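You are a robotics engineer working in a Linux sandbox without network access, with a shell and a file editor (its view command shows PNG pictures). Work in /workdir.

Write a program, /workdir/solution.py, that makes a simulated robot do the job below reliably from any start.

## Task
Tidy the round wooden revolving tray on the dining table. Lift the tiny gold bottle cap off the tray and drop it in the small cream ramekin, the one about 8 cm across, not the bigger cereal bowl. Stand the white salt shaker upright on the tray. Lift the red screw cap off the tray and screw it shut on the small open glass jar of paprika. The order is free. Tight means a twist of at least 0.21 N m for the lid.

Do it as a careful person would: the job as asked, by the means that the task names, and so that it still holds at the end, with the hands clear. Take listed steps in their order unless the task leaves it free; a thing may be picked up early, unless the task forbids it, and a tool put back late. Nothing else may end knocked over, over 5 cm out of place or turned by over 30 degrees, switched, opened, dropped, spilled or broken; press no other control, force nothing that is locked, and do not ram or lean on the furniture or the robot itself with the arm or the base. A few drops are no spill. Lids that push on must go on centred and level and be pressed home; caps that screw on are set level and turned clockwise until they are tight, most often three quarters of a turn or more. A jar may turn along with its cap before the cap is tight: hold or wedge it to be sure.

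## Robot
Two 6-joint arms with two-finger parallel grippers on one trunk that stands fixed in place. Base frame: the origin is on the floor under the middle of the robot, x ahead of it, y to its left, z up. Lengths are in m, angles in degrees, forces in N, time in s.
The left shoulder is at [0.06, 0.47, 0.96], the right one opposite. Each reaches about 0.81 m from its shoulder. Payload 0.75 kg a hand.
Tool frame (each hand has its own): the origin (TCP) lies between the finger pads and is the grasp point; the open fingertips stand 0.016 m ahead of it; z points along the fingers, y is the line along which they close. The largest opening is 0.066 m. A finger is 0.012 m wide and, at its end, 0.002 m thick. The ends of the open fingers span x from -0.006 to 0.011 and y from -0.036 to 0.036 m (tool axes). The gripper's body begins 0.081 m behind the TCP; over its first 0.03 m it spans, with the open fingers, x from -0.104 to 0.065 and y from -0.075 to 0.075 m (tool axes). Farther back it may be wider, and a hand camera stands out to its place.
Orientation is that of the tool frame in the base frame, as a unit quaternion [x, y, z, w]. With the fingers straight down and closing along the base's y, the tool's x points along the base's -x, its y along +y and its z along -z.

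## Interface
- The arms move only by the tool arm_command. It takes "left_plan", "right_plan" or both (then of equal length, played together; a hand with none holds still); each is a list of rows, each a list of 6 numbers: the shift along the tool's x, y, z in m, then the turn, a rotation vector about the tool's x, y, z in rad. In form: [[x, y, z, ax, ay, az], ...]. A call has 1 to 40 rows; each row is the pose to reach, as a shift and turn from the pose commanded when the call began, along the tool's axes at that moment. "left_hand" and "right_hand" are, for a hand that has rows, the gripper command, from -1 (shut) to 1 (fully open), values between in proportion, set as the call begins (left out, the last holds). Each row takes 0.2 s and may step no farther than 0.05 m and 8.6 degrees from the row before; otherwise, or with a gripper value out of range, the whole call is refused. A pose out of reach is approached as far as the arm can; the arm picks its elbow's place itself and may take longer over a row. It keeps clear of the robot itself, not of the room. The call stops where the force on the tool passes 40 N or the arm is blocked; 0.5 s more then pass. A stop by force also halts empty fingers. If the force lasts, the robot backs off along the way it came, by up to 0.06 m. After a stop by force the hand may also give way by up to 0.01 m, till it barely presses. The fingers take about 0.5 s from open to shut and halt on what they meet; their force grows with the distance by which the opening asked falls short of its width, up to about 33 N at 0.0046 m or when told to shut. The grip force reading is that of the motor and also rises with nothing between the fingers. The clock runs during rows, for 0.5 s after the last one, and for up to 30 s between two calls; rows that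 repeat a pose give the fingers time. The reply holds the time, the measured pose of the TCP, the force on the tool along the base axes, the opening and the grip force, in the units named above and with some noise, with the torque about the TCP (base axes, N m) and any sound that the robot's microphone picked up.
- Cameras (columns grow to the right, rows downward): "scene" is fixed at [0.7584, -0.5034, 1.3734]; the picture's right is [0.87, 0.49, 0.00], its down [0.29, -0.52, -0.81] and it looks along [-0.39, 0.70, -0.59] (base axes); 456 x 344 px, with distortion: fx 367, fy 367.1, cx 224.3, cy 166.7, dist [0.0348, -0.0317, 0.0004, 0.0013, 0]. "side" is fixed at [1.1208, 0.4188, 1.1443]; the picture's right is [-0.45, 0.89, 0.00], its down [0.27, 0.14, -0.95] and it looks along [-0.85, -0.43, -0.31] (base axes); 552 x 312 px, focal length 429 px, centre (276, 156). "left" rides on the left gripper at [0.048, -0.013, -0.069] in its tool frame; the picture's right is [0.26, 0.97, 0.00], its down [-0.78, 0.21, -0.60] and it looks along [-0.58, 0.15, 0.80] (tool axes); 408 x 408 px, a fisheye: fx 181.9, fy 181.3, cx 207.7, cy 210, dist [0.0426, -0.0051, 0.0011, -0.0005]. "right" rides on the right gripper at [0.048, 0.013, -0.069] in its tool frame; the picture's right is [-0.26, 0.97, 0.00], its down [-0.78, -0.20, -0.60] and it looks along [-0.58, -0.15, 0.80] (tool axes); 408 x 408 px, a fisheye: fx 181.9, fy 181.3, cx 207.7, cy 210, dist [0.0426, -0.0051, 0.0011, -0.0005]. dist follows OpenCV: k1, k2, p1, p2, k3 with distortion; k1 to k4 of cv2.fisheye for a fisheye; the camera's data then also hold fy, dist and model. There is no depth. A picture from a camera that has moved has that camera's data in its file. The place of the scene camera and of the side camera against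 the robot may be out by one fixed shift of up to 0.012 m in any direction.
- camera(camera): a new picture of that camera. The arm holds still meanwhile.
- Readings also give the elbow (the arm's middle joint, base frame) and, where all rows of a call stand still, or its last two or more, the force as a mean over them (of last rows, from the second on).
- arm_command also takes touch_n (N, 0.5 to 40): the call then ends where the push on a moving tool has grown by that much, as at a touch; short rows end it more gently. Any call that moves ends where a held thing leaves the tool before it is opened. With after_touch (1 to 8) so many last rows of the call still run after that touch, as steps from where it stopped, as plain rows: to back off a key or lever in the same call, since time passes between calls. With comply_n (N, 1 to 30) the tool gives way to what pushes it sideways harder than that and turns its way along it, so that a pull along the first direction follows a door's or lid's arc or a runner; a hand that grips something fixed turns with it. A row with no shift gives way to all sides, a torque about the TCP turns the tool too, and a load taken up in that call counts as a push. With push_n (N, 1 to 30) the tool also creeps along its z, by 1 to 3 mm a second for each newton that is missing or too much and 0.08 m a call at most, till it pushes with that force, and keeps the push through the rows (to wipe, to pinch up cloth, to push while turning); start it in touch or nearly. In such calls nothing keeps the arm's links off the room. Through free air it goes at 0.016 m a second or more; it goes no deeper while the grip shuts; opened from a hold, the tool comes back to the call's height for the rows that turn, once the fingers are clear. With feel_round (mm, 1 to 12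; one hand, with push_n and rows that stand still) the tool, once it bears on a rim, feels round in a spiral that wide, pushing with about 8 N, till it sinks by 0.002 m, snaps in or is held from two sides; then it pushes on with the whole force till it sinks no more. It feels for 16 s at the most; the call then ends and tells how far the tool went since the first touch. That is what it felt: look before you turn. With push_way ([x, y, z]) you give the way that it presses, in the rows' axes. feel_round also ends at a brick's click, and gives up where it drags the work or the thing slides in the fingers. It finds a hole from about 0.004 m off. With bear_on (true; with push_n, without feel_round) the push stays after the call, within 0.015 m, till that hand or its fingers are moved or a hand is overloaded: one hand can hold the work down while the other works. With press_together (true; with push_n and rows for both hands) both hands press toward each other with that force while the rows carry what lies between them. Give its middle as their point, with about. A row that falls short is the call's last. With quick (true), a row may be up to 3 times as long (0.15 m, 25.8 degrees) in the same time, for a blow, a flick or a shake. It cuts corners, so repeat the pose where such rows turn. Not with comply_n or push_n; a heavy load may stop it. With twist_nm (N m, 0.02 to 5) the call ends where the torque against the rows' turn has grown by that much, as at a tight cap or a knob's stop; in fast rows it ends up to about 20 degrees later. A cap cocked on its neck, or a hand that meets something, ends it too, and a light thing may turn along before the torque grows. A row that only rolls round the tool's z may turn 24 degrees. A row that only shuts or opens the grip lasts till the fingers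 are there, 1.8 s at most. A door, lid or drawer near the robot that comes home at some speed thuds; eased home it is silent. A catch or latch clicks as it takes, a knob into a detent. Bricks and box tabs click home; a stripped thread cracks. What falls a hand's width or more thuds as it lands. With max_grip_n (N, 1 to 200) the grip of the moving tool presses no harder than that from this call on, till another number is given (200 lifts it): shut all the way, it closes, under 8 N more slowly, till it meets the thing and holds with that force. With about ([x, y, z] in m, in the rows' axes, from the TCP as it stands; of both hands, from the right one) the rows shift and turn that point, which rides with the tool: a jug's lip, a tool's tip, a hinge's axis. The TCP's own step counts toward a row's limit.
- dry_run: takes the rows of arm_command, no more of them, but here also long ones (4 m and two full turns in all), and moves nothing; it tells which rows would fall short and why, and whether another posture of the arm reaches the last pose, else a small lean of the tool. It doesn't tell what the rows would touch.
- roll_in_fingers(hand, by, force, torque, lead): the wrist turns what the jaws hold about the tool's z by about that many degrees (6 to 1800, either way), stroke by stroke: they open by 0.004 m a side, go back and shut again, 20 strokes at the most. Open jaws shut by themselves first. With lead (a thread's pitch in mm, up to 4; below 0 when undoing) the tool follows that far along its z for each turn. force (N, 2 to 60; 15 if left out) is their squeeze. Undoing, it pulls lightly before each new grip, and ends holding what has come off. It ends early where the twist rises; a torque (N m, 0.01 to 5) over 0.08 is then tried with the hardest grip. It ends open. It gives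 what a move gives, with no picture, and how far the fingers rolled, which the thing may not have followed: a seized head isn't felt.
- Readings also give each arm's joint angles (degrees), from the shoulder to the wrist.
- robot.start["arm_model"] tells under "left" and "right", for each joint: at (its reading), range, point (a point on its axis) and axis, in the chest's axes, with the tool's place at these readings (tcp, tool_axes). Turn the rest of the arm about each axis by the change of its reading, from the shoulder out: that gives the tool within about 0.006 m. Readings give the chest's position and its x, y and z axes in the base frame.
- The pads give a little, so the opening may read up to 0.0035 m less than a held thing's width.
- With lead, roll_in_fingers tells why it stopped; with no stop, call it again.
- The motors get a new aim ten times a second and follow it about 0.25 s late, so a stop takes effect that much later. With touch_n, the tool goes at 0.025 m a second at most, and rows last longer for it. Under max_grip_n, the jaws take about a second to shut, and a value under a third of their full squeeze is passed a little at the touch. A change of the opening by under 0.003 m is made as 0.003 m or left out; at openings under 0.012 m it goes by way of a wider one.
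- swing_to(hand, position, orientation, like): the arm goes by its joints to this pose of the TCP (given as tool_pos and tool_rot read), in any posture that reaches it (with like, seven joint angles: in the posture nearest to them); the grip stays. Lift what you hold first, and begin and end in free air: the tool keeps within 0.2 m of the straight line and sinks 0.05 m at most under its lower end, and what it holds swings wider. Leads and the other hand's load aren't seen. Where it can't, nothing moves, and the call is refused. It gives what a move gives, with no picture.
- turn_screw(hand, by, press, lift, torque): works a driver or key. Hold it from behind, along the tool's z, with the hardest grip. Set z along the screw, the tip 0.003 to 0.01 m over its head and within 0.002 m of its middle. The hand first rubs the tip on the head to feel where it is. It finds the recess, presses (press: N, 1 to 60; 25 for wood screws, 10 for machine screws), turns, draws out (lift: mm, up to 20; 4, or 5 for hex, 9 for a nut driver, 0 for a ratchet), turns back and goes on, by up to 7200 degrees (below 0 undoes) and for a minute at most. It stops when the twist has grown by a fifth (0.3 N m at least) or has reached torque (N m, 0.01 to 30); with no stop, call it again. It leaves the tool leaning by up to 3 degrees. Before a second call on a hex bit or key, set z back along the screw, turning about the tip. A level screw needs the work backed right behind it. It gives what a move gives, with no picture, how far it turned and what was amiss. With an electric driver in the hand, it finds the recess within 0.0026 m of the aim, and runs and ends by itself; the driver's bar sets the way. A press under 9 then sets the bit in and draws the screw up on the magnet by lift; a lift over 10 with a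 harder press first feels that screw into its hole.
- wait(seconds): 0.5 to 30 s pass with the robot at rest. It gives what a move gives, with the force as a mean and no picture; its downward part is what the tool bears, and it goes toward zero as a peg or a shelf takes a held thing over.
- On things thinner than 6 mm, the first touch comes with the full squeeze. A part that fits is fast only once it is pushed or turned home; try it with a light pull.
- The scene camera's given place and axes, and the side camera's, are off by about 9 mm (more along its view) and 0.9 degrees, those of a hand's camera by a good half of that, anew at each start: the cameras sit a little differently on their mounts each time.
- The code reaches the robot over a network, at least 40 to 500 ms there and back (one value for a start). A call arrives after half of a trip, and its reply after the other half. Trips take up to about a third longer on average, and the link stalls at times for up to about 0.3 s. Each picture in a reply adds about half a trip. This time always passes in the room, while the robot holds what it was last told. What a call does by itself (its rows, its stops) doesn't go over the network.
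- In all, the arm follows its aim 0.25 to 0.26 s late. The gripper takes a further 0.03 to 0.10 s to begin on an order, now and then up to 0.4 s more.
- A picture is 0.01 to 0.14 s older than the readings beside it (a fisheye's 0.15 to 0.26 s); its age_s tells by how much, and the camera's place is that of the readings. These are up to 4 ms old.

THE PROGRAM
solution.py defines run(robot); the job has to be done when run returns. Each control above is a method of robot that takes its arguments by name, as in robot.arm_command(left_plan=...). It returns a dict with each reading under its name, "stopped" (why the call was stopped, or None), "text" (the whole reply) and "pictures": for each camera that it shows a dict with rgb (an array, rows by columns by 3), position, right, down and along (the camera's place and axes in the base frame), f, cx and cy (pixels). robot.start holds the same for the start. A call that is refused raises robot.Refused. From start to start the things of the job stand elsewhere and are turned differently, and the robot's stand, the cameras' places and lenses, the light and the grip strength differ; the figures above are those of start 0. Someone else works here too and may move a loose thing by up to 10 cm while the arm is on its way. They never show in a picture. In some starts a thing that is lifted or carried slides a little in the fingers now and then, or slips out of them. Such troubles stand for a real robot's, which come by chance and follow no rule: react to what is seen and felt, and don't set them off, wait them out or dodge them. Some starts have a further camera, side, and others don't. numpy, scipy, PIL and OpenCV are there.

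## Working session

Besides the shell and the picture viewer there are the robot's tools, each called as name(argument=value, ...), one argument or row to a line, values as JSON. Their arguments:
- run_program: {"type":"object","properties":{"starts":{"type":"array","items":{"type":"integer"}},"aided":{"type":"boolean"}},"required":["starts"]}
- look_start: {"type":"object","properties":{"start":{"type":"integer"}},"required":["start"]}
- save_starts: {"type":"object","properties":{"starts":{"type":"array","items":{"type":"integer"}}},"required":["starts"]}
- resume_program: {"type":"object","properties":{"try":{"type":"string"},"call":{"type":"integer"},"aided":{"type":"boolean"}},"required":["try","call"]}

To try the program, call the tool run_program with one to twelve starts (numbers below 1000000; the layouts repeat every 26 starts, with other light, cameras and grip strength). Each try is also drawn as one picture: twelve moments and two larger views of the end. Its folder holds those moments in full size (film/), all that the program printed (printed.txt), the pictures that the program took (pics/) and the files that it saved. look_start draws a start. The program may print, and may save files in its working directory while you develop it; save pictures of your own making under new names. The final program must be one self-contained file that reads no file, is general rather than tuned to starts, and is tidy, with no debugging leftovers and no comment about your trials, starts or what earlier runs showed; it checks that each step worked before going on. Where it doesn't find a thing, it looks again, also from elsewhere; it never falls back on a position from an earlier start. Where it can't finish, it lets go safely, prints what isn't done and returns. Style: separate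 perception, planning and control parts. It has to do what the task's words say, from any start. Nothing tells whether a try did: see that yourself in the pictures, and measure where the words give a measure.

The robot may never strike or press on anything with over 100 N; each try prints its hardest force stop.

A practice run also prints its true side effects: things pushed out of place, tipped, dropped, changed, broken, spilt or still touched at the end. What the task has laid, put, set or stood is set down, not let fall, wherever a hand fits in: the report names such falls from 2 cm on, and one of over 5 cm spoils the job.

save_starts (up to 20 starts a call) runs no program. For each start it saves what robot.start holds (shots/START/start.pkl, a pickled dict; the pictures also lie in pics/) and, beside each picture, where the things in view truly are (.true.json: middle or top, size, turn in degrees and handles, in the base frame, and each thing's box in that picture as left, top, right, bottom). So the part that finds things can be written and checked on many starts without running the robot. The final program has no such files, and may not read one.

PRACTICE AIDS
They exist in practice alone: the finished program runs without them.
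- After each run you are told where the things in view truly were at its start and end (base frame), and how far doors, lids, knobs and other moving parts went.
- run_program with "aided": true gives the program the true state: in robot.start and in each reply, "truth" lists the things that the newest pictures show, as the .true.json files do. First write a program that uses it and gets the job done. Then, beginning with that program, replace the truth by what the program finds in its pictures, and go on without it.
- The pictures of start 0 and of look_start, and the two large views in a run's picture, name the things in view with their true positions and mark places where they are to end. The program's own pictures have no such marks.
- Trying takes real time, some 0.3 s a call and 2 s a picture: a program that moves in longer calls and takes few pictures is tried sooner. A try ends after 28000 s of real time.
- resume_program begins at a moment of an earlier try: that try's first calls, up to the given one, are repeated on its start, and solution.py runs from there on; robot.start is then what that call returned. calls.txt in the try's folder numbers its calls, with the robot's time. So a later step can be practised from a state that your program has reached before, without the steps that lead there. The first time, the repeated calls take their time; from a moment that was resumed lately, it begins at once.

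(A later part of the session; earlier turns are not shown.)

```bash
cd /workdir/dev; sed -n 1,330p src/e_plan.py
```

```text
# ======================================================================================
# Planning
# ======================================================================================

EASY_REACH, FULL_REACH = 0.577, 0.585    # from shoulder to wrist, for fine work and on the way
LEAST_BEND = 15 * DEG                    # a straighter wrist may flip over
MOST_ROLL = 160 * DEG                    # of the forearm and of the hand
FINGERTIPS = 0.016
FULL_GAP, HOLD_GAP, SCREW_GAP = 0.066, 0.06, 0.054


def hand_pose(arm, point, tilt=0.0, yaw=0.0, lean=0.0):
    """The tool at point, fingers down, then tilted away from the shoulder, leant aside and turned by yaw."""
    facing = turn((heading(arm.shoulder, point) + yaw) * UP)
    return make_pose(point, facing @ turn([lean, 0, 0]) @ turn([0, np.pi - tilt, 0]))


def stance(arm, pose):
    """The tool's heading and distance from the shoulder, its height, tilt, yaw and lean."""
    point = pose[:3, 3]
    towards = heading(arm.shoulder, point)
    yaw, lean, pitch = Rotation.from_matrix(turn(-towards * UP) @ pose[:3, :3] @ turn([0, np.pi, 0])).as_euler("ZXY")
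    return np.array([towards, apart(point, arm.shoulder), point[2], -pitch, yaw, lean])


def wrist_from_shoulder(arm, pose):
    return carry(arm.chain_pose(pose), -arm.chain.hand_length * UP) - arm.chain.shoulder


def corner(opposite, first, second):
    """A triangle's angle between its first and second side."""
    return np.arccos(np.clip((first ** 2 + second ** 2 - opposite ** 2) / (2 * first * second), -1, 1))


def wrist_bends(arm, pose):
    """How far the hand is bent from the forearm's line: downward, and to the left."""
    out, fingers, chain = wrist_from_shoulder(arm, pose), pose[:3, 2], arm.chain
    length, ahead = np.linalg.norm(out), unit(out * (1, 1, 0))
    at_wrist = corner(chain.upper_arm, length, chain.forearm)
    return (np.arctan2(-fingers[2], fingers @ ahead) - at_wrist + np.arcsin(out[2] / length),
            np.arcsin(fingers @ np.cross(UP, ahead)))


def spare_reach(arm, pose):
    """About how much farther out the arm could work, as far as its length and its shoulder go."""
    out = wrist_from_shoulder(arm, pose)
    length = np.linalg.norm(out)
    slope = np.arcsin(out[2] / length) + corner(arm.chain.forearm, length, arm.chain.upper_arm)
    return min(EASY_REACH - length, 0.21 * (slope - arm.least_slope))


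def easy(arm, pose):
    return spare_reach(arm, pose) > 0


def within_reach(arm, pose):
    """The pose, drawn toward the shoulder as far as the arm's length asks for."""
    out = wrist_from_shoulder(arm, pose)
    excess = np.hypot(*out[:2]) - np.sqrt(max(FULL_REACH ** 2 - out[2] ** 2, 0))
    return make_pose(-max(excess, 0) * unit(out * (1, 1, 0))) @ pose


def backed(arm, pose, distance):
    """The pose, drawn back along the fingers and upward."""
    return within_reach(arm, make_pose(distance * unit(0.6 * UP - pose[:3, 2])) @ pose)


def lookout(arm, pose, height):
    """A pose above the given one from which the hand's camera looks well down."""
    _, _, _, tilt, yaw, _ = stance(arm, pose)
    return within_reach(arm, hand_pose(arm, pose[:3, 3] + height * UP, min(tilt, 42 * DEG), yaw))


def vantage(arm, place, yaw):
    """A pose for looking down at place, with the hand tilted as far as the distance asks for."""
    far = ramp(apart(place, arm.shoulder), 0.55, 0.68)
    return within_reach(arm, hand_pose(arm, place * (1, 1, 0) + 0.2 * UP, far * 39 * DEG, (1 - 0.6 * far) * yaw))


def line(start, end, step):
    """Poses from start to end along a straight line, at most step apart."""
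    whole = between(start, end)
    count = int(max(np.linalg.norm(whole[:3]) / step, np.linalg.norm(whole[3:]) / (7.5 * DEG))) + 1
    return [nudged(start, whole * (k + 1) / count) for k in range(count)]


def arc(arm, start, end, step=0.04):
    """Poses from start to end along an arc round the shoulder, which keeps the way within reach."""
    first, last = stance(arm, start), stance(arm, end)
    change = last - first
    length = np.linalg.norm(change[:3] * (max(first[1], last[1]), 1, 1))
    count = int(max(length / step, np.linalg.norm(change[3:] + (0, change[0], 0)) / (8 * DEG))) + 1
    return [within_reach(arm, hand_pose(arm, arm.shoulder * (1, 1, 0) + distance * spokes(towards) + z * UP, *angles))
            for towards, distance, z, *angles in np.linspace(first, last, count + 1)[1:]]


def wrist_allows(arm, start, end):
    """Whether the wrist neither straightens nor rolls too far on the arc from start to end."""
    angles = arm.posture_for(start)
    for pose in arc(arm, start, end):
        angles = arm.angles_for(pose, angles)
        if abs(angles[4]) < LEAST_BEND or max(abs(angles[3]), abs(angles[5])) > MOST_ROLL:
            return False
    return True


def thinned(poses, step):
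    """Some of the poses after the first, about step apart, with the last."""
    steps = np.array([between(start, end) for start, end in zip(poses, poses[1:])])
    lengths = np.cumsum(np.maximum(np.linalg.norm(steps[:, :3], axis=1) / step,
                                   np.linalg.norm(steps[:, 3:], axis=1) / (8 * DEG)))
    return [poses[k + 1] for k in np.flatnonzero(np.diff(np.floor(lengths), prepend=0)[:-1])] + poses[-1:]


def tilts_to(most):
    return np.arange(0, most + 1, 3) * DEG


def yaws_at(tilt):
    """The turns of the hand about the vertical that the wrist allows at a tilt."""
    most = int(max(150 - 2.2 * abs(tilt) / DEG, 40) / 5)
    return np.arange(-most, most + 1) * 5 * DEG


# Where the left hand takes its first pictures: x, y, z, tilt, yaw, lean. The right hand mirrors it.
SURVEY = ((0.30, 0.28, 0.27, 0, 0, 0), (0.34, 0.16, 0.22, 0, -50, 0), (0.42, 0.17, 0.26, -10, 35, 7),
          (0.53, 0.24, 0.24, 0, -15, 0), (0.58, 0.30, 0.27, 2, -80, 12), (0.52, 0.38, 0.30, 10, -35, -15),
          (0.42, 0.34, 0.33, -15, 20, 18), (0.31, 0.40, 0.30, 0, -70, 0), (0.31, 0.47, 0.33, 0, 0, 0))
SURVEY_ALONE = ((0.46, 0.08, 0.22, 30, 5, 0), (0.34, 0.05, 0.22, 10, 40, 0))    # in the middle, one hand at a time


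def survey_pose(arm, stop):
    x, y, z, tilt, yaw, lean = stop
    mirror = 1 if arm.side == "left" else -1
    return hand_pose(arm, np.array([x, mirror * y, z]), tilt * DEG, mirror * yaw * DEG, mirror * lean * DEG)


def lowest_tip(pose):
    """The height of the fingertips' lowest corner."""
    return carry(pose, [(x, 0, FINGERTIPS) for x in (-0.006, 0.006)])[:, 2].min()


def hand_boxes(arm, gap):
    """The hand as boxes in the tool frame, each by its low and its high corner; the first four are the fingertips."""
    finger = np.array([[(-0.008, 0, -0.001), (0.008, 0.007, FINGERTIPS)], [(-0.013, 0, -0.012), (0.013, 0.014, -0.001)],
                       [(-0.020, 0, -0.030), (0.020, 0.020, -0.012)], [(-0.026, 0, -0.078), (0.026, 0.025, -0.030)]])
    fingers = [(box + (0, gap / 2, 0)) * (1, mirror, 1) for box in finger for mirror in (1, -1)]
    body = [[(-0.022, -0.076, -0.105), (0.020, 0.076, -0.078)], [(-0.035, -0.035, -0.220), (0.030, 0.035, -0.080)],
            [(-0.104, -0.022, -0.135), (-0.06, 0.022, -0.095)], [(-0.114, -0.022, -0.135), (0.000, 0.022, -0.108)]]
    camera = np.array([(0.028, 0.002, -0.090), (0.063, 0.025, -0.068)]) * (1, -1 if arm.side == "left" else 1, 1)
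    return np.sort(fingers + body + [camera], axis=1)


def hand_points(arm):
    """Points all over a hand, where it is now."""
    points = [list(itertools.product(*np.linspace(low, high, 5).T)) for low, high in hand_boxes(arm, arm.gap)]
    return carry(arm.pose, np.vstack(points))


def hand_room(arm, poses, gap, points):
    """For each pose, how far the hand stays from the points."""
    poses = np.array(poses)
    local = (points - poses[:, None, :3, 3]) @ poses[:, :3, :3]
    rooms = [np.linalg.norm(local - np.clip(local, *box), axis=-1).min(1) for box in hand_boxes(arm, gap)]
    return np.min(rooms, axis=0)


class Bite(NamedTuple):
    """How a thing is gripped."""

    height: float   # above its foot
    ahead: float    # of the TCP
    look: float     # from how far above the grip the hand takes its last look
    gap: float      # how far the fingers open
    width: float    # the most that they can stand apart when they hold it


BITES = {CAP: Bite(0.003, 0.013, 0.04, 0.043, 0.033), LID: Bite(0.008, 0.008, 0.04, SCREW_GAP, 0.043),
         CAPPED_JAR: Bite(0.066, 0.0, 0.09, FULL_GAP, 0.047), SHAKER: Bite(WAIST, 0.002, 0.11, FULL_GAP, 0.046),
         FALLEN_SHAKER: Bite(FALLEN_WAIST, 0.009, 0.07, 0.048, 0.046)}


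def grip_pose(arm, shape, place, tilt, yaw, lean=0.0):
    return hand_pose(arm, place + BITES[shape].height * UP, tilt, yaw, lean) @ make_pose(-BITES[shape].ahead * UP)


# The red cap's way onto the neck: its tilt in degrees, and how far its low edge is outside the neck and below the rim.
HOOK = ((20, 0.0035, 0.0035), (20, 0.0, 0.0035), (20, -0.0035, 0.0035), (13, -0.0035, 0.0045),
        (6, -0.0035, 0.0055), (0, -0.0035, 0.007), (0, -0.001, 0.008))


def hooking_poses(arm, seat, mouth):
    """Poses that tilt the red cap, draw its low edge against the neck and level it; in seat it lies on the rim."""
    across = unit(np.cross(seat[:3, 1], UP))
    ways = [[make_pose(-outside * ahead - depth * UP)
             @ swivel(mouth - JAR.edge[1] * ahead, tilt * DEG * np.cross(ahead, UP)) @ seat
             for tilt, outside, depth in HOOK] for ahead in (across, -across)]
    return min(ways, key=lambda way: abs(np.linalg.norm(wrist_from_shoulder(arm, way[0])) - 0.35))


def screwing_pose(arm, jar, yaw):
    """The pose in which the fingertips stand either side of the red cap on the jar."""
    return hand_pose(arm, jar + (CAPPED_JAR.height - 0.013 + FINGERTIPS) * UP, 0, yaw)


def screwing_stroke(arm, jar, holder):
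    """The first and last yaw of a long clockwise roll over the jar that keeps clear of the holding hand."""
    yaws = np.arange(160, -161, -10) * DEG
    points = hand_points(holder)
    room = hand_room(arm, [screwing_pose(arm, jar, yaw) for yaw in yaws], SCREW_GAP, points[points[:, 2] > 0.12])
    spans = [(first, last) for first, last in itertools.combinations(range(len(yaws)), 2) if last - first >= 6]
    first, last = max(spans, key=lambda span: np.ptp(span) ** 0.5 * (min(0.02, *room[span[0]:span[1] + 1]) - 0.004))
    return yaws[first], yaws[last]


class Load(NamedTuple):
    """A thing in the hand."""

    shape: Shape
    origin: np.ndarray   # where it stood
    tilt: float          # the hand's tilt at which it is upright
    bends: tuple         # how the wrist was bent when it was taken
    hang: float          # how far its foot lies below the TCP
    foot: np.ndarray     # its foot's pose in the tool frame

    @classmethod
    def of(cls, arm, pose, shape, place):
        """The thing that stands at place while the hand holds it in pose."""
        return cls(shape, place, stance(arm, pose)[3], wrist_bends(arm, pose), pose[2, 3] - place[2],
                   inverse(pose) @ make_pose(place))


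class Choice(NamedTuple):
    """A pose for an arm, with what else the plan has settled."""

    cost: float
    arm: object
    pose: np.ndarray
    detail: object = None


def cheapest(choices):
    return min((choice for choice in choices if choice), key=lambda choice: choice.cost, default=None)


def tight_spot(room):
    """The cost of having little room, in the measure of degrees of tilt."""
    return np.where(room > 0.001, 3000 * np.maximum(0.012 - room, 0), np.inf)


class Scene:
    """Where the things stand, and where that leaves room for a hand."""

    MIDDLE, HALF = np.array([0.52, -0.05, 0.0]), (0.36, 0.6)    # the part of the table that the arms can reach
    PLANK_FRONT, PLANK_TOP = 0.178, 0.085                       # what the arms stand on
    HOLD_HEIGHT = 0.067                                         # where the second hand takes the jar

    def __init__(self):
        self.places = {}
        self.guesses = {}                        # by name, where to look first for things whose places are in doubt
        self.standing_room = np.zeros((0, 3))    # places on the table top, well away from its edges
        self.shaker_heading = 0.0                # where the salt shaker's head points, if it has fallen
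        self.ruled_out = []                      # where a thing that is being looked for has proved not to be
        self.plank = np.array([(self.PLANK_FRONT, y, self.PLANK_TOP - below)
                               for y in np.arange(-0.6, 0.6, 0.01) for below in (0, 0.025)])

    def others(self, shape):
        """The things other than this one and the tray, each with its place."""
        return [(other, place) for other, place in self.places.items() if other.name not in (shape.name, TRAY.name)]

    def lose(self, shape, guess):
        self.guesses[shape.name] = np.r_[guess[:2], self.ground(guess)]
        self.places = {other: place for other, place in self.places.items() if other.name != shape.name}

    def put(self, shape, place):
        self.lose(shape, place)
        self.places[shape] = place

    def last_seen(self, shape):
        return self.places.get(shape, self.guesses.get(shape.name))

    def ground(self, points):
        return TRAY_FLOOR * (apart(points, self.places[TRAY]) < TRAY.radius)

    def best_place(self, shape, views, middle, half, step):
        """The likeliest free place for a thing, on the table or on the tray, and its score."""
        best, tray = (None, 0.0), self.places.get(TRAY)
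        areas = [(middle * (1, 1, 0), half)]
        if shape is not TRAY:
            areas.append((tray + TRAY_FLOOR * UP, (TRAY.radius,) * 2))
        for centre, extent in areas:
            grid, scores = score_places(shape if len(views) == 1 else from_afar(shape), views, centre, extent, step)
            scores[(np.abs(grid - middle)[..., :2] > half).any(-1)] = 0
            if shape is not TRAY:
                inside = apart(grid, tray) < TRAY.edge[1] - shape.edge[1] + 0.005
                scores[~inside if centre[2] else apart(grid, tray) < TRAY.radius] = 0
                for other, place in self.others(shape):
                    scores[apart(grid, place) < other.radius] = 0
            for place in self.ruled_out if len(views) > 1 else ():
                scores[apart(grid, place) < 0.04] = 0
            if scores.max() > best[1]:
                best = grid.reshape(-1, 3)[scores.argmax()], scores.max()
        return best

    def likeliest(self, shape, view, middle, reach):
        """The form, place and score with which one picture shows a thing near middle; the shaker may stand or lie."""
        if shape.name != SHAKER.name:
            return shape, *self.best_place(shape, [view], middle, (reach, reach), 0.001)
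        standing = self.best_place(SHAKER, [view], middle, (reach, reach), 0.001)
        lying = self.best_fallen_place(view, middle, reach)
        lies = lying[1] > max(standing[1], FALLEN_SHAKER.convincing - 0.1 * (FALLEN_SHAKER in self.places))
        return (FALLEN_SHAKER, *lying) if lies else (SHAKER, *standing)

    def best_fallen_place(self, view, middle, reach):
        """The likeliest place for the fallen salt shaker's waist, and its score; notes which way it points."""
        places = level_grid(middle * (1, 1, 0), (reach, reach), 0.004).reshape(-1, 3)
        places[:, 2] = self.ground(places)
        rgb, clear = view.sample(places[None] + FALLEN_WAIST * UP)
        free = [apart(places, place) > other.radius for other, place in self.others(SHAKER)]
        places = places[np.all(free + [(pale(rgb) * clear)[0] > 0.5], axis=0)]
        if not len(places):
            return None, 0.0
        score, place, self.shaker_heading = fallen_shaker(view, places)
        return place, score

    def fallen_hints(self, views):
        """The few likeliest places for the fallen salt shaker in pictures from all over the table."""
        found = sorted((self.best_fallen_place(view, view.eye, 0.25) for view in views), key=lambda fit: -fit[1])
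        return [place for place, score in found[:3] if score > 0.8 * FALLEN_SHAKER.convincing]
```

```bash
cd /workdir/dev; sed -n 331,600p src/e_plan.py
```

```text
    # ---- room and ways ----

    def _obstacles(self, arm, without):
        points = [circle(self.places[TRAY] + TRAY.height * UP, radius) for radius in (TRAY.edge[1], TRAY.radius)]
        for shape, place in self.others(without):
            points += [circle(place + share * shape.height * UP, shape.radius) for share in (0.6, 1.0)]
        points += [circle(arm.shoulder + z * UP, 0.06) for z in (-0.08, -0.04, 0.0, 0.04)]
        return np.vstack(points + [self.plank])

    def room(self, arm, poses, gap=FULL_GAP, without=TRAY, load=None):
        """For each pose, how far the hand and its load stay from all else; the fingertips may meet the ground."""
        poses, points = np.array(poses), self._obstacles(arm, without)
        points = points[apart(points, poses[:, None, :3, 3]).min(0) < 0.25]
        corners = np.array([point for box in hand_boxes(arm, gap)[4:] for point in itertools.product(*box.T)])
        corners = corners @ poses[:, :3, :3].transpose(0, 2, 1) + poses[:, None, :3, 3]
        rooms = [(corners[..., 2] - self.ground(corners)).min(1)]
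        if len(points):
            rooms.append(hand_room(arm, poses, gap, points))
        if len(points) and load:
            offsets = points - poses[:, None, :3, 3]
            beside = np.linalg.norm(offsets[..., :2], axis=-1) - load.shape.radius
            rooms.append(np.maximum(beside, -offsets[..., 2] - load.hang).min(1))
        if load:
            rooms.append(poses[:, 2, 3] - load.hang - self.ground(poses[:, :3, 3]))
        return np.min(rooms, axis=0)

    def route(self, arm, goal):
        """A clear way with one summit, from above the hand to above or below goal; a load is kept low."""
        poses = [arm.pose] + arc(arm, arm.pose, goal, 0.01)
        places = np.array([pose[:3, 3] for pose in poses])
        heights = np.full(len(poses), min(places[[0, -1], 2])) if arm.load else places[:, 2].copy()

        def lifted(indices):
            return [within_reach(arm, raised(poses[k], heights[k] - places[k, 2])) for k in indices]

        blocked = np.arange(len(poses))
        while len(blocked):
            room = self.room(arm, lifted(blocked), arm.gap, load=arm.load)
            blocked = blocked[(room < 0.02) & (heights[blocked] < 0.25)]
            heights[blocked] += 0.005
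        heights = (heights - np.maximum(apart(places[:, None], places) - 0.015, 0)).max(1)
        heights = np.minimum(np.maximum.accumulate(heights), np.maximum.accumulate(heights[::-1])[::-1])
        return lifted(range(len(poses)))

    # ---- grips ----

    def best_grip(self, arm, shape, choices, sideways=False):
        """The best of choices for gripping a thing, given the room there, with the wrist bent down or sideways."""
        choices = [choice for choice in choices
                   if easy(arm, choice.pose) and wrist_bends(arm, choice.pose)[sideways] > LEAST_BEND]
        if not choices:
            return None
        rooms = [self.room(arm, [backed(arm, choice.pose, distance) for choice in choices], BITES[shape].gap, shape)
                 for distance in (0.0, 0.04)]
        return cheapest(choice._replace(cost=choice.cost + cost + 10 * sideways)
                        for choice, cost in zip(choices, tight_spot(np.min(rooms, axis=0))) if np.isfinite(cost))

    def grip(self, arm, shape, place, tilt, sideways=False):
        """The best pose with this tilt for taking or leaving a thing at place."""
        choices = [Choice((tilt + 0.05 * abs(yaw)) / DEG, arm, grip_pose(arm, shape, place, tilt, yaw))
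                   for yaw in yaws_at(tilt)]
        return self.best_grip(arm, shape, choices, sideways)

    def transfer(self, arm, shape, place, goals, most_tilt):
        """The best grip from which a thing can be left upright at one of goals, the detail; the first is the best."""
        choices = []
        for tilt, sideways in itertools.product(tilts_to(most_tilt), (False, True)):
            if choices and tilt / DEG > cheapest(choices).cost:
                break
            take = self.grip(arm, shape, place, tilt, sideways=sideways)
            for rank, goal in enumerate(goals if take else ()):
                leave = self.grip(arm, shape, goal, tilt, sideways=sideways)
                if leave:
                    choices.append(take._replace(cost=take.cost + leave.cost - tilt / DEG + 5 * rank, detail=goal))
        return cheapest(choices)

    def leave(self, arm, place):
        """The best pose for leaving the held thing upright at place, with the wrist still bent as it was."""
        load = arm.load
        return cheapest(self.grip(arm, load.shape, place, load.tilt, sideways=sideways)
                        for sideways in (False, True) if load.bends[sideways] > 0.8 * LEAST_BEND)

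    def handover_spots(self, arms, shape):
        """Free places for a thing on the tray and the table, those that both hands reach best first."""
        tray = self.places[TRAY]
        floor = level_grid(tray + TRAY_FLOOR * UP, (0.12, 0.12), 0.02).reshape(-1, 3)
        table = self.standing_room[::5]
        spots = np.vstack([floor[apart(floor, tray) < 0.125], table[apart(table, tray) > TRAY.radius + 0.05]])
        gaps = [apart(spots, place) - other.radius for other, place in self.others(shape)]
        spots = spots[np.min(gaps + [spots[:, 0] - self.PLANK_FRONT - 0.04], axis=0) > 0.06]
        return spots[np.argsort(np.max([apart(spots, arm.shoulder) for arm in arms], axis=0))]

    def drop(self, arm):
        """The best pose for letting the bottle cap go in the ramekin's mouth."""
        choices = []
        for tilt, height in itertools.product(tilts_to(75)[::2], np.arange(0.025, 0.08, 0.008)):
            for sideways in (False, True):
                if not choices or tilt / DEG + 800 * height < cheapest(choices).cost:
                    choice = self.grip(arm, CAP, self.places[RAMEKIN] + height * UP, tilt, sideways)
                    choices += [choice._replace(cost=choice.cost + 800 * height)] if choice else []
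        return cheapest(choices)

    def overlook(self, arm, place, seat):
        """A pose much like seat, but with the hand's camera straight above the jar at place."""
        towards = hand_pose(arm, place)[:3, :3]
        rotations = [seat[:3, :3]] + [towards @ turn([0, -tilt, 0]) @ turn(roll * DEG * UP)
                                      for tilt in tilts_to(45) for roll in range(-120, 121, 10)]
        for rotation in sorted(rotations, key=lambda rotation: -np.trace(seat[:3, :3].T @ rotation)):
            pose = make_pose(place + (JAR.height + 0.105) * UP - rotation @ arm.eye, rotation)
            if -0.1 < -rotation[2, 0] < 0.22 and easy(arm, pose) and self.room(arm, [pose], SCREW_GAP)[0] > 0.008:
                return pose
        return None

    def lid_transfer(self, arm, place, most_tilt):
        """The best grip on the red cap at place from which the arm can sight the jar and set the cap on it."""
        jar = self.places[JAR] + 0.006 * spokes(heading(arm.shoulder, self.places[JAR]))
        choice = self.transfer(arm, LID, place, [jar + JAR.height * UP], most_tilt)
        return choice if choice and self.overlook(arm, jar, choice.pose) is not None else None

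    # ---- the fallen salt shaker ----

    def fallen_grip(self, arm, place, facing, tilt):
        """The best pose for the fallen shaker at place, with the hand facing along it and tilted that way."""
        yaw = wrap(facing - heading(arm.shoulder, place))
        poses = {lean: grip_pose(arm, FALLEN_SHAKER, place, tilt, yaw, lean * DEG) for lean in range(-16, 17, 8)}
        choices = [Choice(0.3 * abs(tilt) / DEG + abs(lean), arm, pose) for lean, pose in poses.items()]
        return self.best_grip(arm, FALLEN_SHAKER, choices) if abs(yaw) < 155 * DEG else None

    def rescue(self, arms, place):
        """The best grip on the fallen shaker; the detail is its next form, place and grip, on the tray.

        A hand that leans over its head can stand it up by tilting. If none gets at it so, it is laid where one does.
        """
        middle = self.places[TRAY] + TRAY_FLOOR * UP
        spots = sorted(level_grid(middle, (0.08, 0.08), 0.04).reshape(-1, 3), key=lambda spot: apart(spot, middle))[:13]
        for other, taken in self.others(SHAKER):
            spots = [spot for spot in spots if apart(spot, taken) > 0.07 + other.radius]

        @functools.cache
        def stands(arm, tilt):
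            return [(spot, leave) for spot in spots for sideways in (False, True)
                    if (leave := self.grip(arm, SHAKER, spot, tilt + 90 * DEG + FALLEN_DIP, sideways))]

        def best(choices):
            return next((choice for choice in sorted(choices, key=lambda choice: choice.cost)
                         if wrist_allows(choice.arm, raised(choice.pose, 0.06), choice.detail[2])), None)

        def rightings(place, towards):
            for arm, tilt in itertools.product(arms, np.arange(-35, -19, 5) * DEG):
                take = self.fallen_grip(arm, place, towards, tilt)
                for spot, leave in stands(arm, tilt) if take else ():
                    yield take._replace(cost=take.cost + leave.cost + 200 * apart(spot, middle),
                                        detail=(SHAKER, spot, leave.pose))

        @functools.cache
        def promise(index, towards):
            nearest = min(apart(spots[index], arm.shoulder) for arm in arms)
            return 100 * nearest + (0 if best(rightings(spots[index], towards)) else 200)

        def shunts():
            for arm, flip, tilt in itertools.product(arms, (0, np.pi), np.arange(-30, 56, 10) * DEG):
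                takes = {skew: self.fallen_grip(arm, place, self.shaker_heading + flip + skew * DEG, tilt)
                         for skew in (0, -15, 15)}
                take = cheapest(take._replace(cost=take.cost + 2 * abs(skew)) for skew, take in takes.items() if take)
                for index, towards in itertools.product(range(len(spots)), np.arange(0, 360, 30) * DEG) if take else ():
                    leave = self.fallen_grip(arm, spots[index], towards + flip, tilt)
                    if leave:
                        yield take._replace(cost=take.cost + leave.cost + promise(index, towards),
                                            detail=(FALLEN_SHAKER, spots[index], leave.pose))

        return best(rightings(place, self.shaker_heading)) or best(shunts())

    # ---- the jar ----

    def jar_room(self, spots):
        """How far the jar would stand from all else at each of spots."""
        gaps = [apart(spots, place) - shape.radius for shape, place in self.places.items() if shape is not CAPPED_JAR]
        return np.min(gaps + [spots[:, 0] - self.PLANK_FRONT], axis=0) - JAR.radius

    def jar_way(self, start, end):
        """The roomiest way for the jar from start to end, round the tray, if it has room enough."""
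        tray, length = self.places[TRAY], apart(start, end)
        share = np.linspace(0, 1, int(length / 0.008) + 2)
        towards = spokes(heading(tray, start) + share * wrap(heading(tray, end) - heading(tray, start)))
        distance = apart(tray, start) + share * (apart(tray, end) - apart(tray, start))
        ways = [tray + towards * (distance + bulge * length * np.sin(np.pi * share))[:, None]
                for bulge in (0, 0.07, -0.07, 0.15, -0.15)]
        near_ends = np.maximum(0.012 - 0.3 * length * np.minimum(share, 1 - share), 0)
        rooms = [min((self.jar_room(way) + near_ends).min(), 0.018) for way in ways]
        return ways[np.argmax(rooms)] if max(rooms) > 0.007 else None

    def shift(self, arm, start, end):
        """The best grip for moving the jar from start to end without turning it."""
        way, choices = self.jar_way(start, end), []
        for tilt in tilts_to(39) if way is not None else ():
            if choices and tilt / DEG > cheapest(choices).cost:
                break
            for yaw in yaws_at(tilt)[np.abs(yaws_at(tilt)) < 95 * DEG]:
                take = grip_pose(arm, CAPPED_JAR, start, tilt, yaw)
                poses = [make_pose(point - start) @ take for point in way]
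                if all(easy(arm, pose) and wrist_bends(arm, pose)[0] > LEAST_BEND for pose in poses):
                    room = self.room(arm, poses, without=CAPPED_JAR).min()
                    choices.append(Choice((tilt + 0.05 * abs(yaw)) / DEG + tight_spot(room + 0.004), arm, take))
        return cheapest(choice for choice in choices if np.isfinite(choice.cost))

    def hold(self, arm, jar):
        """The best pose for holding the jar from the side while it stands on the table; a level, deep hold is best."""
        poses, costs = [], []
        for tilt, yaw, short in itertools.product((85, 82), range(-50, 51, 5), (0, 0.004)):
            pose = hand_pose(arm, jar + self.HOLD_HEIGHT * UP, tilt * DEG, yaw * DEG) @ make_pose(-short * UP)
            if easy(arm, pose):
                poses.append(pose)
                costs.append(2.5 * (85 - tilt) + 0.1 * abs(yaw) + 2000 * short
                             + 1000 * max(0.012 - spare_reach(arm, pose), 0))
        if not poses:
            return None
        rooms = [self.room(arm, [backed(arm, pose, distance) for pose in poses], HOLD_GAP, CAPPED_JAR)
                 for distance in (0.0, 0.03)]
        rooms.append(hand_room(arm, poses, HOLD_GAP, self.plank - arm.reading_error(poses[np.argmin(costs)])))
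        costs += tight_spot(np.min(rooms, axis=0))
        return Choice(costs.min(), arm, poses[costs.argmin()]) if np.isfinite(costs.min()) else None

    def station(self, arms, patience):
        """The best hold of the jar that lets the other hand screw from straight above.

        The detail is the place to which the jar must first be moved, if any; patience is the cost of moving it at all.
        """
        jar, best = self.places[CAPPED_JAR], None
        spots = self.standing_room[self.jar_room(self.standing_room) > 0.011]
        for spot in [None] + sorted(spots, key=lambda spot: apart(spot, jar)):
            place, spare, cost = (jar, 0.0, 0.0) if spot is None else (spot, 0.004, patience + 100 * apart(spot, jar))
            if best and cost > best.cost:
                break
            for arm, holder in itertools.permutations(arms):
                hold = spare_reach(arm, raised(screwing_pose(arm, place, 0), 0.01)) > spare and self.hold(holder, place)
                if hold and not (best and cost + hold.cost > best.cost):
                    if spot is None or any(self.shift(mover, jar, spot) for mover in arms):
                        best = hold._replace(cost=cost + hold.cost, detail=spot)
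        return best

    # ---- the revolving tray ----

    def tray_stroke(self, arm, angle):
        """The poses in which the shut fingertips, pressed on the tray, take it round anticlockwise by angle."""
        tray = self.places[TRAY] + TRAY_FLOOR * UP
        riders = [(place, 0.035 + max(shape.radius, shape.height / 2))
                  for shape, place in self.others(TRAY) if place[2] > 0]
        for tilt, first in itertools.product(tilts_to(33), np.arange(0, 360, 10) * DEG):
            tips = tray + 0.09 * spokes(first + np.linspace(0, angle, int(abs(angle) / (8 * DEG)) + 2))
            poses = [hand_pose(arm, tip, tilt) @ make_pose(-FINGERTIPS * UP) for tip in tips]
            if all(easy(arm, pose) for pose in poses) and all(apart(tips[0], place) > berth for place, berth in riders):
                return Choice(tilt / DEG, arm, poses[0], poses[1:])
        return None
```

```bash
cd /workdir/dev; cat src/f_ctrl.py
```

```text
# ======================================================================================
# Control
# ======================================================================================

class Friction:
    """How far a joint's command must lie beyond its angle: a sag, and a lag along the way it moves.

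    Both are learnt, joint by joint, from where moves in free air end.
    """

    SAG = np.array([0.0, -1.2, -0.2, 0.0, -0.1, 0.0]) * DEG
    LAG = np.array([0.12, 1.05, 0.35, 0.15, 0.18, 0.18]) * DEG

    def __init__(self):
        self.state = np.c_[self.SAG, self.LAG]
        self.doubt = np.array([np.diag([(0.5 * DEG) ** 2, (0.25 * lag) ** 2]) for lag in self.LAG])
        self.way = np.zeros(6)

    def head(self, step):
        """Notes a step of the joints; gives the way in which each now bears, from -1 to 1."""
        self.way = np.clip(self.way + step / (0.08 * DEG), -1, 1)
        return self.way

    def offset(self, way):
        return self.state[:, 0] + self.state[:, 1] * way

    def unsettle(self, sag, lag=0.0):
        self.doubt[:, 0, 0] += sag ** 2
        self.doubt[:, 1, 1] += lag ** 2

    def learn(self, shortfall, travel):
        self.unsettle((0.04 + travel) * self.LAG + 0.02 * DEG, (0.02 + 0.4 * travel) * self.LAG)
        for joint in np.flatnonzero(np.abs(self.way) == 1):
            slope, doubt = np.array([1.0, self.way[joint]]), self.doubt[joint]
            gain = doubt @ slope / (slope @ doubt @ slope + ((0.08 + travel) * DEG) ** 2)
            self.state[joint] += gain * np.clip(shortfall[joint], -2 * self.LAG[joint], 2 * self.LAG[joint])
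            doubt -= np.outer(gain, slope @ doubt)
        self.state[:, 1] = np.clip(self.state[:, 1], 0.4 * self.LAG, 2 * self.LAG)


class Arm:
    """One arm, spoken to in true poses."""

    STIFFNESS = np.array([40.0, 170.0, 150.0, 10.0, 35.0, 10.0])    # of the joints, in N m a radian
    TOUCH = 14.0                                                    # a force in N that friction does not account for

    def __init__(self, rig, side):
        self.rig, self.side = rig, side
        self.chain = rig.calibration.chains[side]
        self.friction = Friction()
        self.aim = self._read_pose()    # the pose last commanded, as the motors reckon it
        self.eye = None                 # the camera's place in the tool frame
        self.load = None

    def _reading(self, name):
        return np.array(self.rig.readings[f"{self.side}_{name}"], float)

    def _read_pose(self):
        return make_pose(self._reading("tool_pos"), Rotation.from_quat(self._reading("tool_rot")).as_matrix())

    @property
    def angles(self):
        return self.chain.blend(self._read_pose(), self._reading("joint angles")[self.chain.index] * DEG)

    @property
    def pose(self):
        return self.rig.calibration.tool_pose(self.side, self.angles)

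    @property
    def shoulder(self):
        return self.chain.shoulder - self.rig.calibration.table

    @property
    def gap(self):
        return float(self._reading("finger_gap"))

    @property
    def twist(self):
        """The torque on the tool against a clockwise roll."""
        return float(-self._reading("torque") @ self.pose[:3, 2])

    def resume(self):
        """After a stop the arm is commanded to where it stands."""
        self.aim = self._read_pose()
        self.friction.unsettle(0.5 * Friction.LAG)

    @property
    def least_slope(self):
        """How far the upper arm must rise from the shoulder, to stay off that joint's end."""
        return self.chain.least_slope - self.rig.calibration.zeros(self.side)[1] + 0.7 * DEG

    def chain_pose(self, pose):
        return self.rig.calibration.chain_pose(self.side, pose)

    def angles_for(self, pose, near):
        zeros = self.rig.calibration.zeros(self.side)
        return self.chain.solve(self.chain_pose(pose), near + zeros) - zeros

    def posture_for(self, pose):
        """The joint angles for pose with the elbow bent upward and the forearm rolled as little as can be."""
        down, left = wrist_bends(self, pose)
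        towards = heading((0, 0), wrist_from_shoulder(self, pose)) * self.chain.axes[0, 2]
        return self.angles_for(pose, np.array([towards, 0, 90 * DEG, 0, np.copysign(np.hypot(down, left), down), 0]))

    def reading_error(self, pose):
        """How far from the hand's true place the motors reckon its body, at pose."""
        read = self.chain.forward(self.posture_for(pose))[0]
        return carry(read, -0.09 * UP) - self.rig.calibration.table - carry(pose, -0.09 * UP)

    def swing(self, pose):
        """Goes to pose joint by joint, which also leads out of a full stretch and through a straight wrist."""
        for angles in np.linspace(self.angles, self.posture_for(pose), 3)[1:]:
            aim, like = self.chain.forward(angles)[0], np.zeros(7)
            like[self.chain.index] = angles / DEG
            self.friction.head(angles - self.angles)
            self.rig.call("swing_to", {self: aim}, hand=self.side, position=aim[:3, 3].tolist(), like=like.tolist(),
                          orientation=Rotation.from_matrix(aim[:3, :3]).as_quat().tolist())
        self.friction.unsettle(0.3 * Friction.LAG)

    def commands(self, poses, press):
        """The motor poses that bring the tool through the poses, pressing down with a force; the last joint angles."""
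        friction, path = self.friction, [self.angles]
        for pose in poses:
            path.append(self.angles_for(pose, path[-1]))
        before = friction.way
        offsets = [friction.offset((before + friction.head(path[1] - path[0])) / 2)]
        offsets += [friction.offset(friction.head(end - start)) for start, end in zip(path, path[1:])]
        rows = [self.chain.forward(angles + offset - press * self.chain.slopes(angles)[1][2] / self.STIFFNESS)[0]
                for angles, offset in zip(path, offsets)]
        return self._spaced(rows + rows[-1:]), path[-1]

    def _spaced(self, commands):
        """The commands with more in between, so that no row is too long."""
        result, last = [], self.aim
        for command in commands:
            step = between(last, command)
            count = int(max(np.linalg.norm(step[:3]) / 0.049, np.linalg.norm(step[3:]) / (8.5 * DEG))) + 1
            result += [nudged(last, step * (k + 1) / count) for k in range(count)]
            last = command
        return result

    def rows(self, commands):
        steps = [inverse(self.aim) @ command for command in commands]
        return [np.r_[step[:3, 3], rotvec_of(step[:3, :3])].tolist() for step in steps]

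    def follow(self, poses):
        """Goes through the poses in free air."""
        self.rig.move({self: poses})

    def go(self, pose, step=0.02):
        """Goes straight to pose in free air."""
        self.follow(line(self.pose, pose, step))

    def creep(self, poses):
        """Goes to each pose in turn, so that each move corrects the one before."""
        for pose in poses:
            self.go(pose)

    def work(self, poses, press=0.0):
        """Goes through the poses in touch with something, pressing down with a force."""
        self.rig.play({self: self.commands(poses, press)[0]})

    def _sink(self, pose, depth, step):
        """Goes down in steps through pose and on by depth; yields how far the tool sinks with each."""
        heights = np.arange(self.pose[2, 3] - pose[2, 3], -depth - step, -step)[1:]
        commands = self.commands([raised(pose, height) for height in heights], 0.0)[0]
        self.rig.play({self: commands[:-len(heights)]})
        for command in commands[-len(heights):-1]:
            height = self.pose[2, 3]
            self.rig.play({self: [command] * 2})
            yield height - self.pose[2, 3]

    def lower_to_touch(self, pose, depth):
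        """Goes down through pose and on by depth at most; tells whether something stops the tool or bears on it."""
        before = np.inf    # a joint may stick for a single step
        for sunk in self._sink(pose, depth + 0.003, 0.0027):
            if before + sunk < 0.0016 or self._reading("force")[2] > self.TOUCH:
                return True
            before = sunk
        return False

    def lower_to(self, pose):
        """Goes down the last few millimetres to pose without passing it by much."""
        steps = self._sink(pose, 0.003, 0.001)
        while self.pose[2, 3] > pose[2, 3] + 0.0005 and next(steps, None) is not None:
            pass

    def relax(self):
        """Commands the joints to where they stand, so that they bear neither way against their friction."""
        self.friction.way = np.zeros(6)
        self.rig.play({self: self._spaced([self.chain.forward(self.angles + self.friction.offset(0))[0]])})

    def roll(self, angle, advance):
        """Rolls the hand clockwise about its fingers and moves it along them."""
        self.rig.play({self: self._spaced([self.aim @ make_pose(advance * UP, turn(angle * UP))])})

    def settle(self, pose, within=0.001, tries=4):
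        """Corrects the command until the tool truly stands at pose, in free air."""
        for _ in range(tries):
            error = between(self.pose, pose)
            if np.linalg.norm(error[:3] * (1, 1, 0.5)) < within and np.linalg.norm(error[3:]) < 10 * within:
                return
            self.go(pose)

    def grip(self, gap):
        """Opens or shuts the fingers to gap while the arm stands."""
        self.rig.play({self: [self.aim] * 2}, **{f"{self.side}_hand": float(np.clip(2 * gap / FULL_GAP - 1, -1, 1))})

    def holds(self, shape):
        """Whether the shut fingers stand as far apart as the thing is wide."""
        return 0.58 < self.gap / BITES[shape].width < 1

    def check_load(self):
        if self.load and not self.holds(self.load.shape):
            raise Trouble(f"the {self.load.shape.name} slipped out of the fingers")

    def look(self):
        view = self.rig.picture(self.side)
        self.place_view(view, self.angles, self.gap)
        return view

    def place_view(self, view, angles, gap):
        """Puts a picture taken at these joint angles where its camera truly was."""
        tool = self.rig.calibration.tool_pose(self.side, angles)
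        view.pose = self.rig.calibration.camera_pose(self.side, angles, view.pose)
        view.hide_hand(tool, gap, self.load is not None)
        self.eye = carry(inverse(tool), view.eye)


class Rig:
    """The robot: its readings, its calibration and its two arms."""

    CHUNK = 40

    def __init__(self, robot):
        self.robot = robot
        self.readings = dict(robot.start)
        chest = np.array(robot.start["chest position"])
        self.calibration = Calibration({side: Chain(robot.start["arm_model"][side], chest) for side in SIDES})
        self.arms = {side: Arm(self, side) for side in SIDES}

    def picture(self, camera):
        return View(self.robot.camera(camera=camera)["pictures"][camera])

    def move(self, paths):
        """Takes arms along their paths together, through free air."""
        for tries_left in (2, 1, 0):
            starts = {arm: arm.pose for arm in paths}
            plans = {arm: arm.commands(poses, 0.0) for arm, poses in paths.items()}
            try:
                self.play({arm: plan[0] for arm, plan in plans.items()})
                break
            except ForceStop:
                # Near a straight elbow the joints' friction alone can read as a push; a real one stops it again.
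                if not (tries_left and any(arm.angles[2] < 60 * DEG for arm in paths)):
                    raise
                paths = {arm: poses[np.argmin([np.linalg.norm(between(arm.pose, pose)) for pose in poses]):]
                         for arm, poses in paths.items()}
        for arm, (_, angles) in plans.items():
            arm.friction.learn(angles - arm.angles, np.linalg.norm(between(starts[arm], arm.pose)[:3]))

    def play(self, commands, **options):
        """Plays lists of motor poses, one for each arm that is to move."""
        count = max(map(len, commands.values()))
        commands = {arm: poses + poses[-1:] * (count - len(poses)) for arm, poses in commands.items()}
        for first in range(0, count, self.CHUNK):
            parts = {arm: poses[first:first + self.CHUNK] for arm, poses in commands.items()}
            plans = {f"{arm.side}_plan": arm.rows(part) for arm, part in parts.items()}
            self.call("arm_command", {arm: part[-1] for arm, part in parts.items()}, **plans, **options)

    def call(self, control, aims, **arguments):
        """Makes a call that moves arms to new aims."""
        try:
            reply = getattr(self.robot, control)(**arguments)
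        except self.robot.Refused as refusal:
            raise Trouble(f"a move was refused ({refusal})") from refusal
        self.readings.update(reply)
        stop = reply["stopped"] or next((key for key in reply if "out of reach" in key), None)
        for arm, aim in aims.items():
            if stop:
                arm.resume()
            else:
                arm.aim = aim
        if stop:
            raise (ForceStop if "passed its limit" in stop else Trouble)(f"a move was stopped ({stop})")
```

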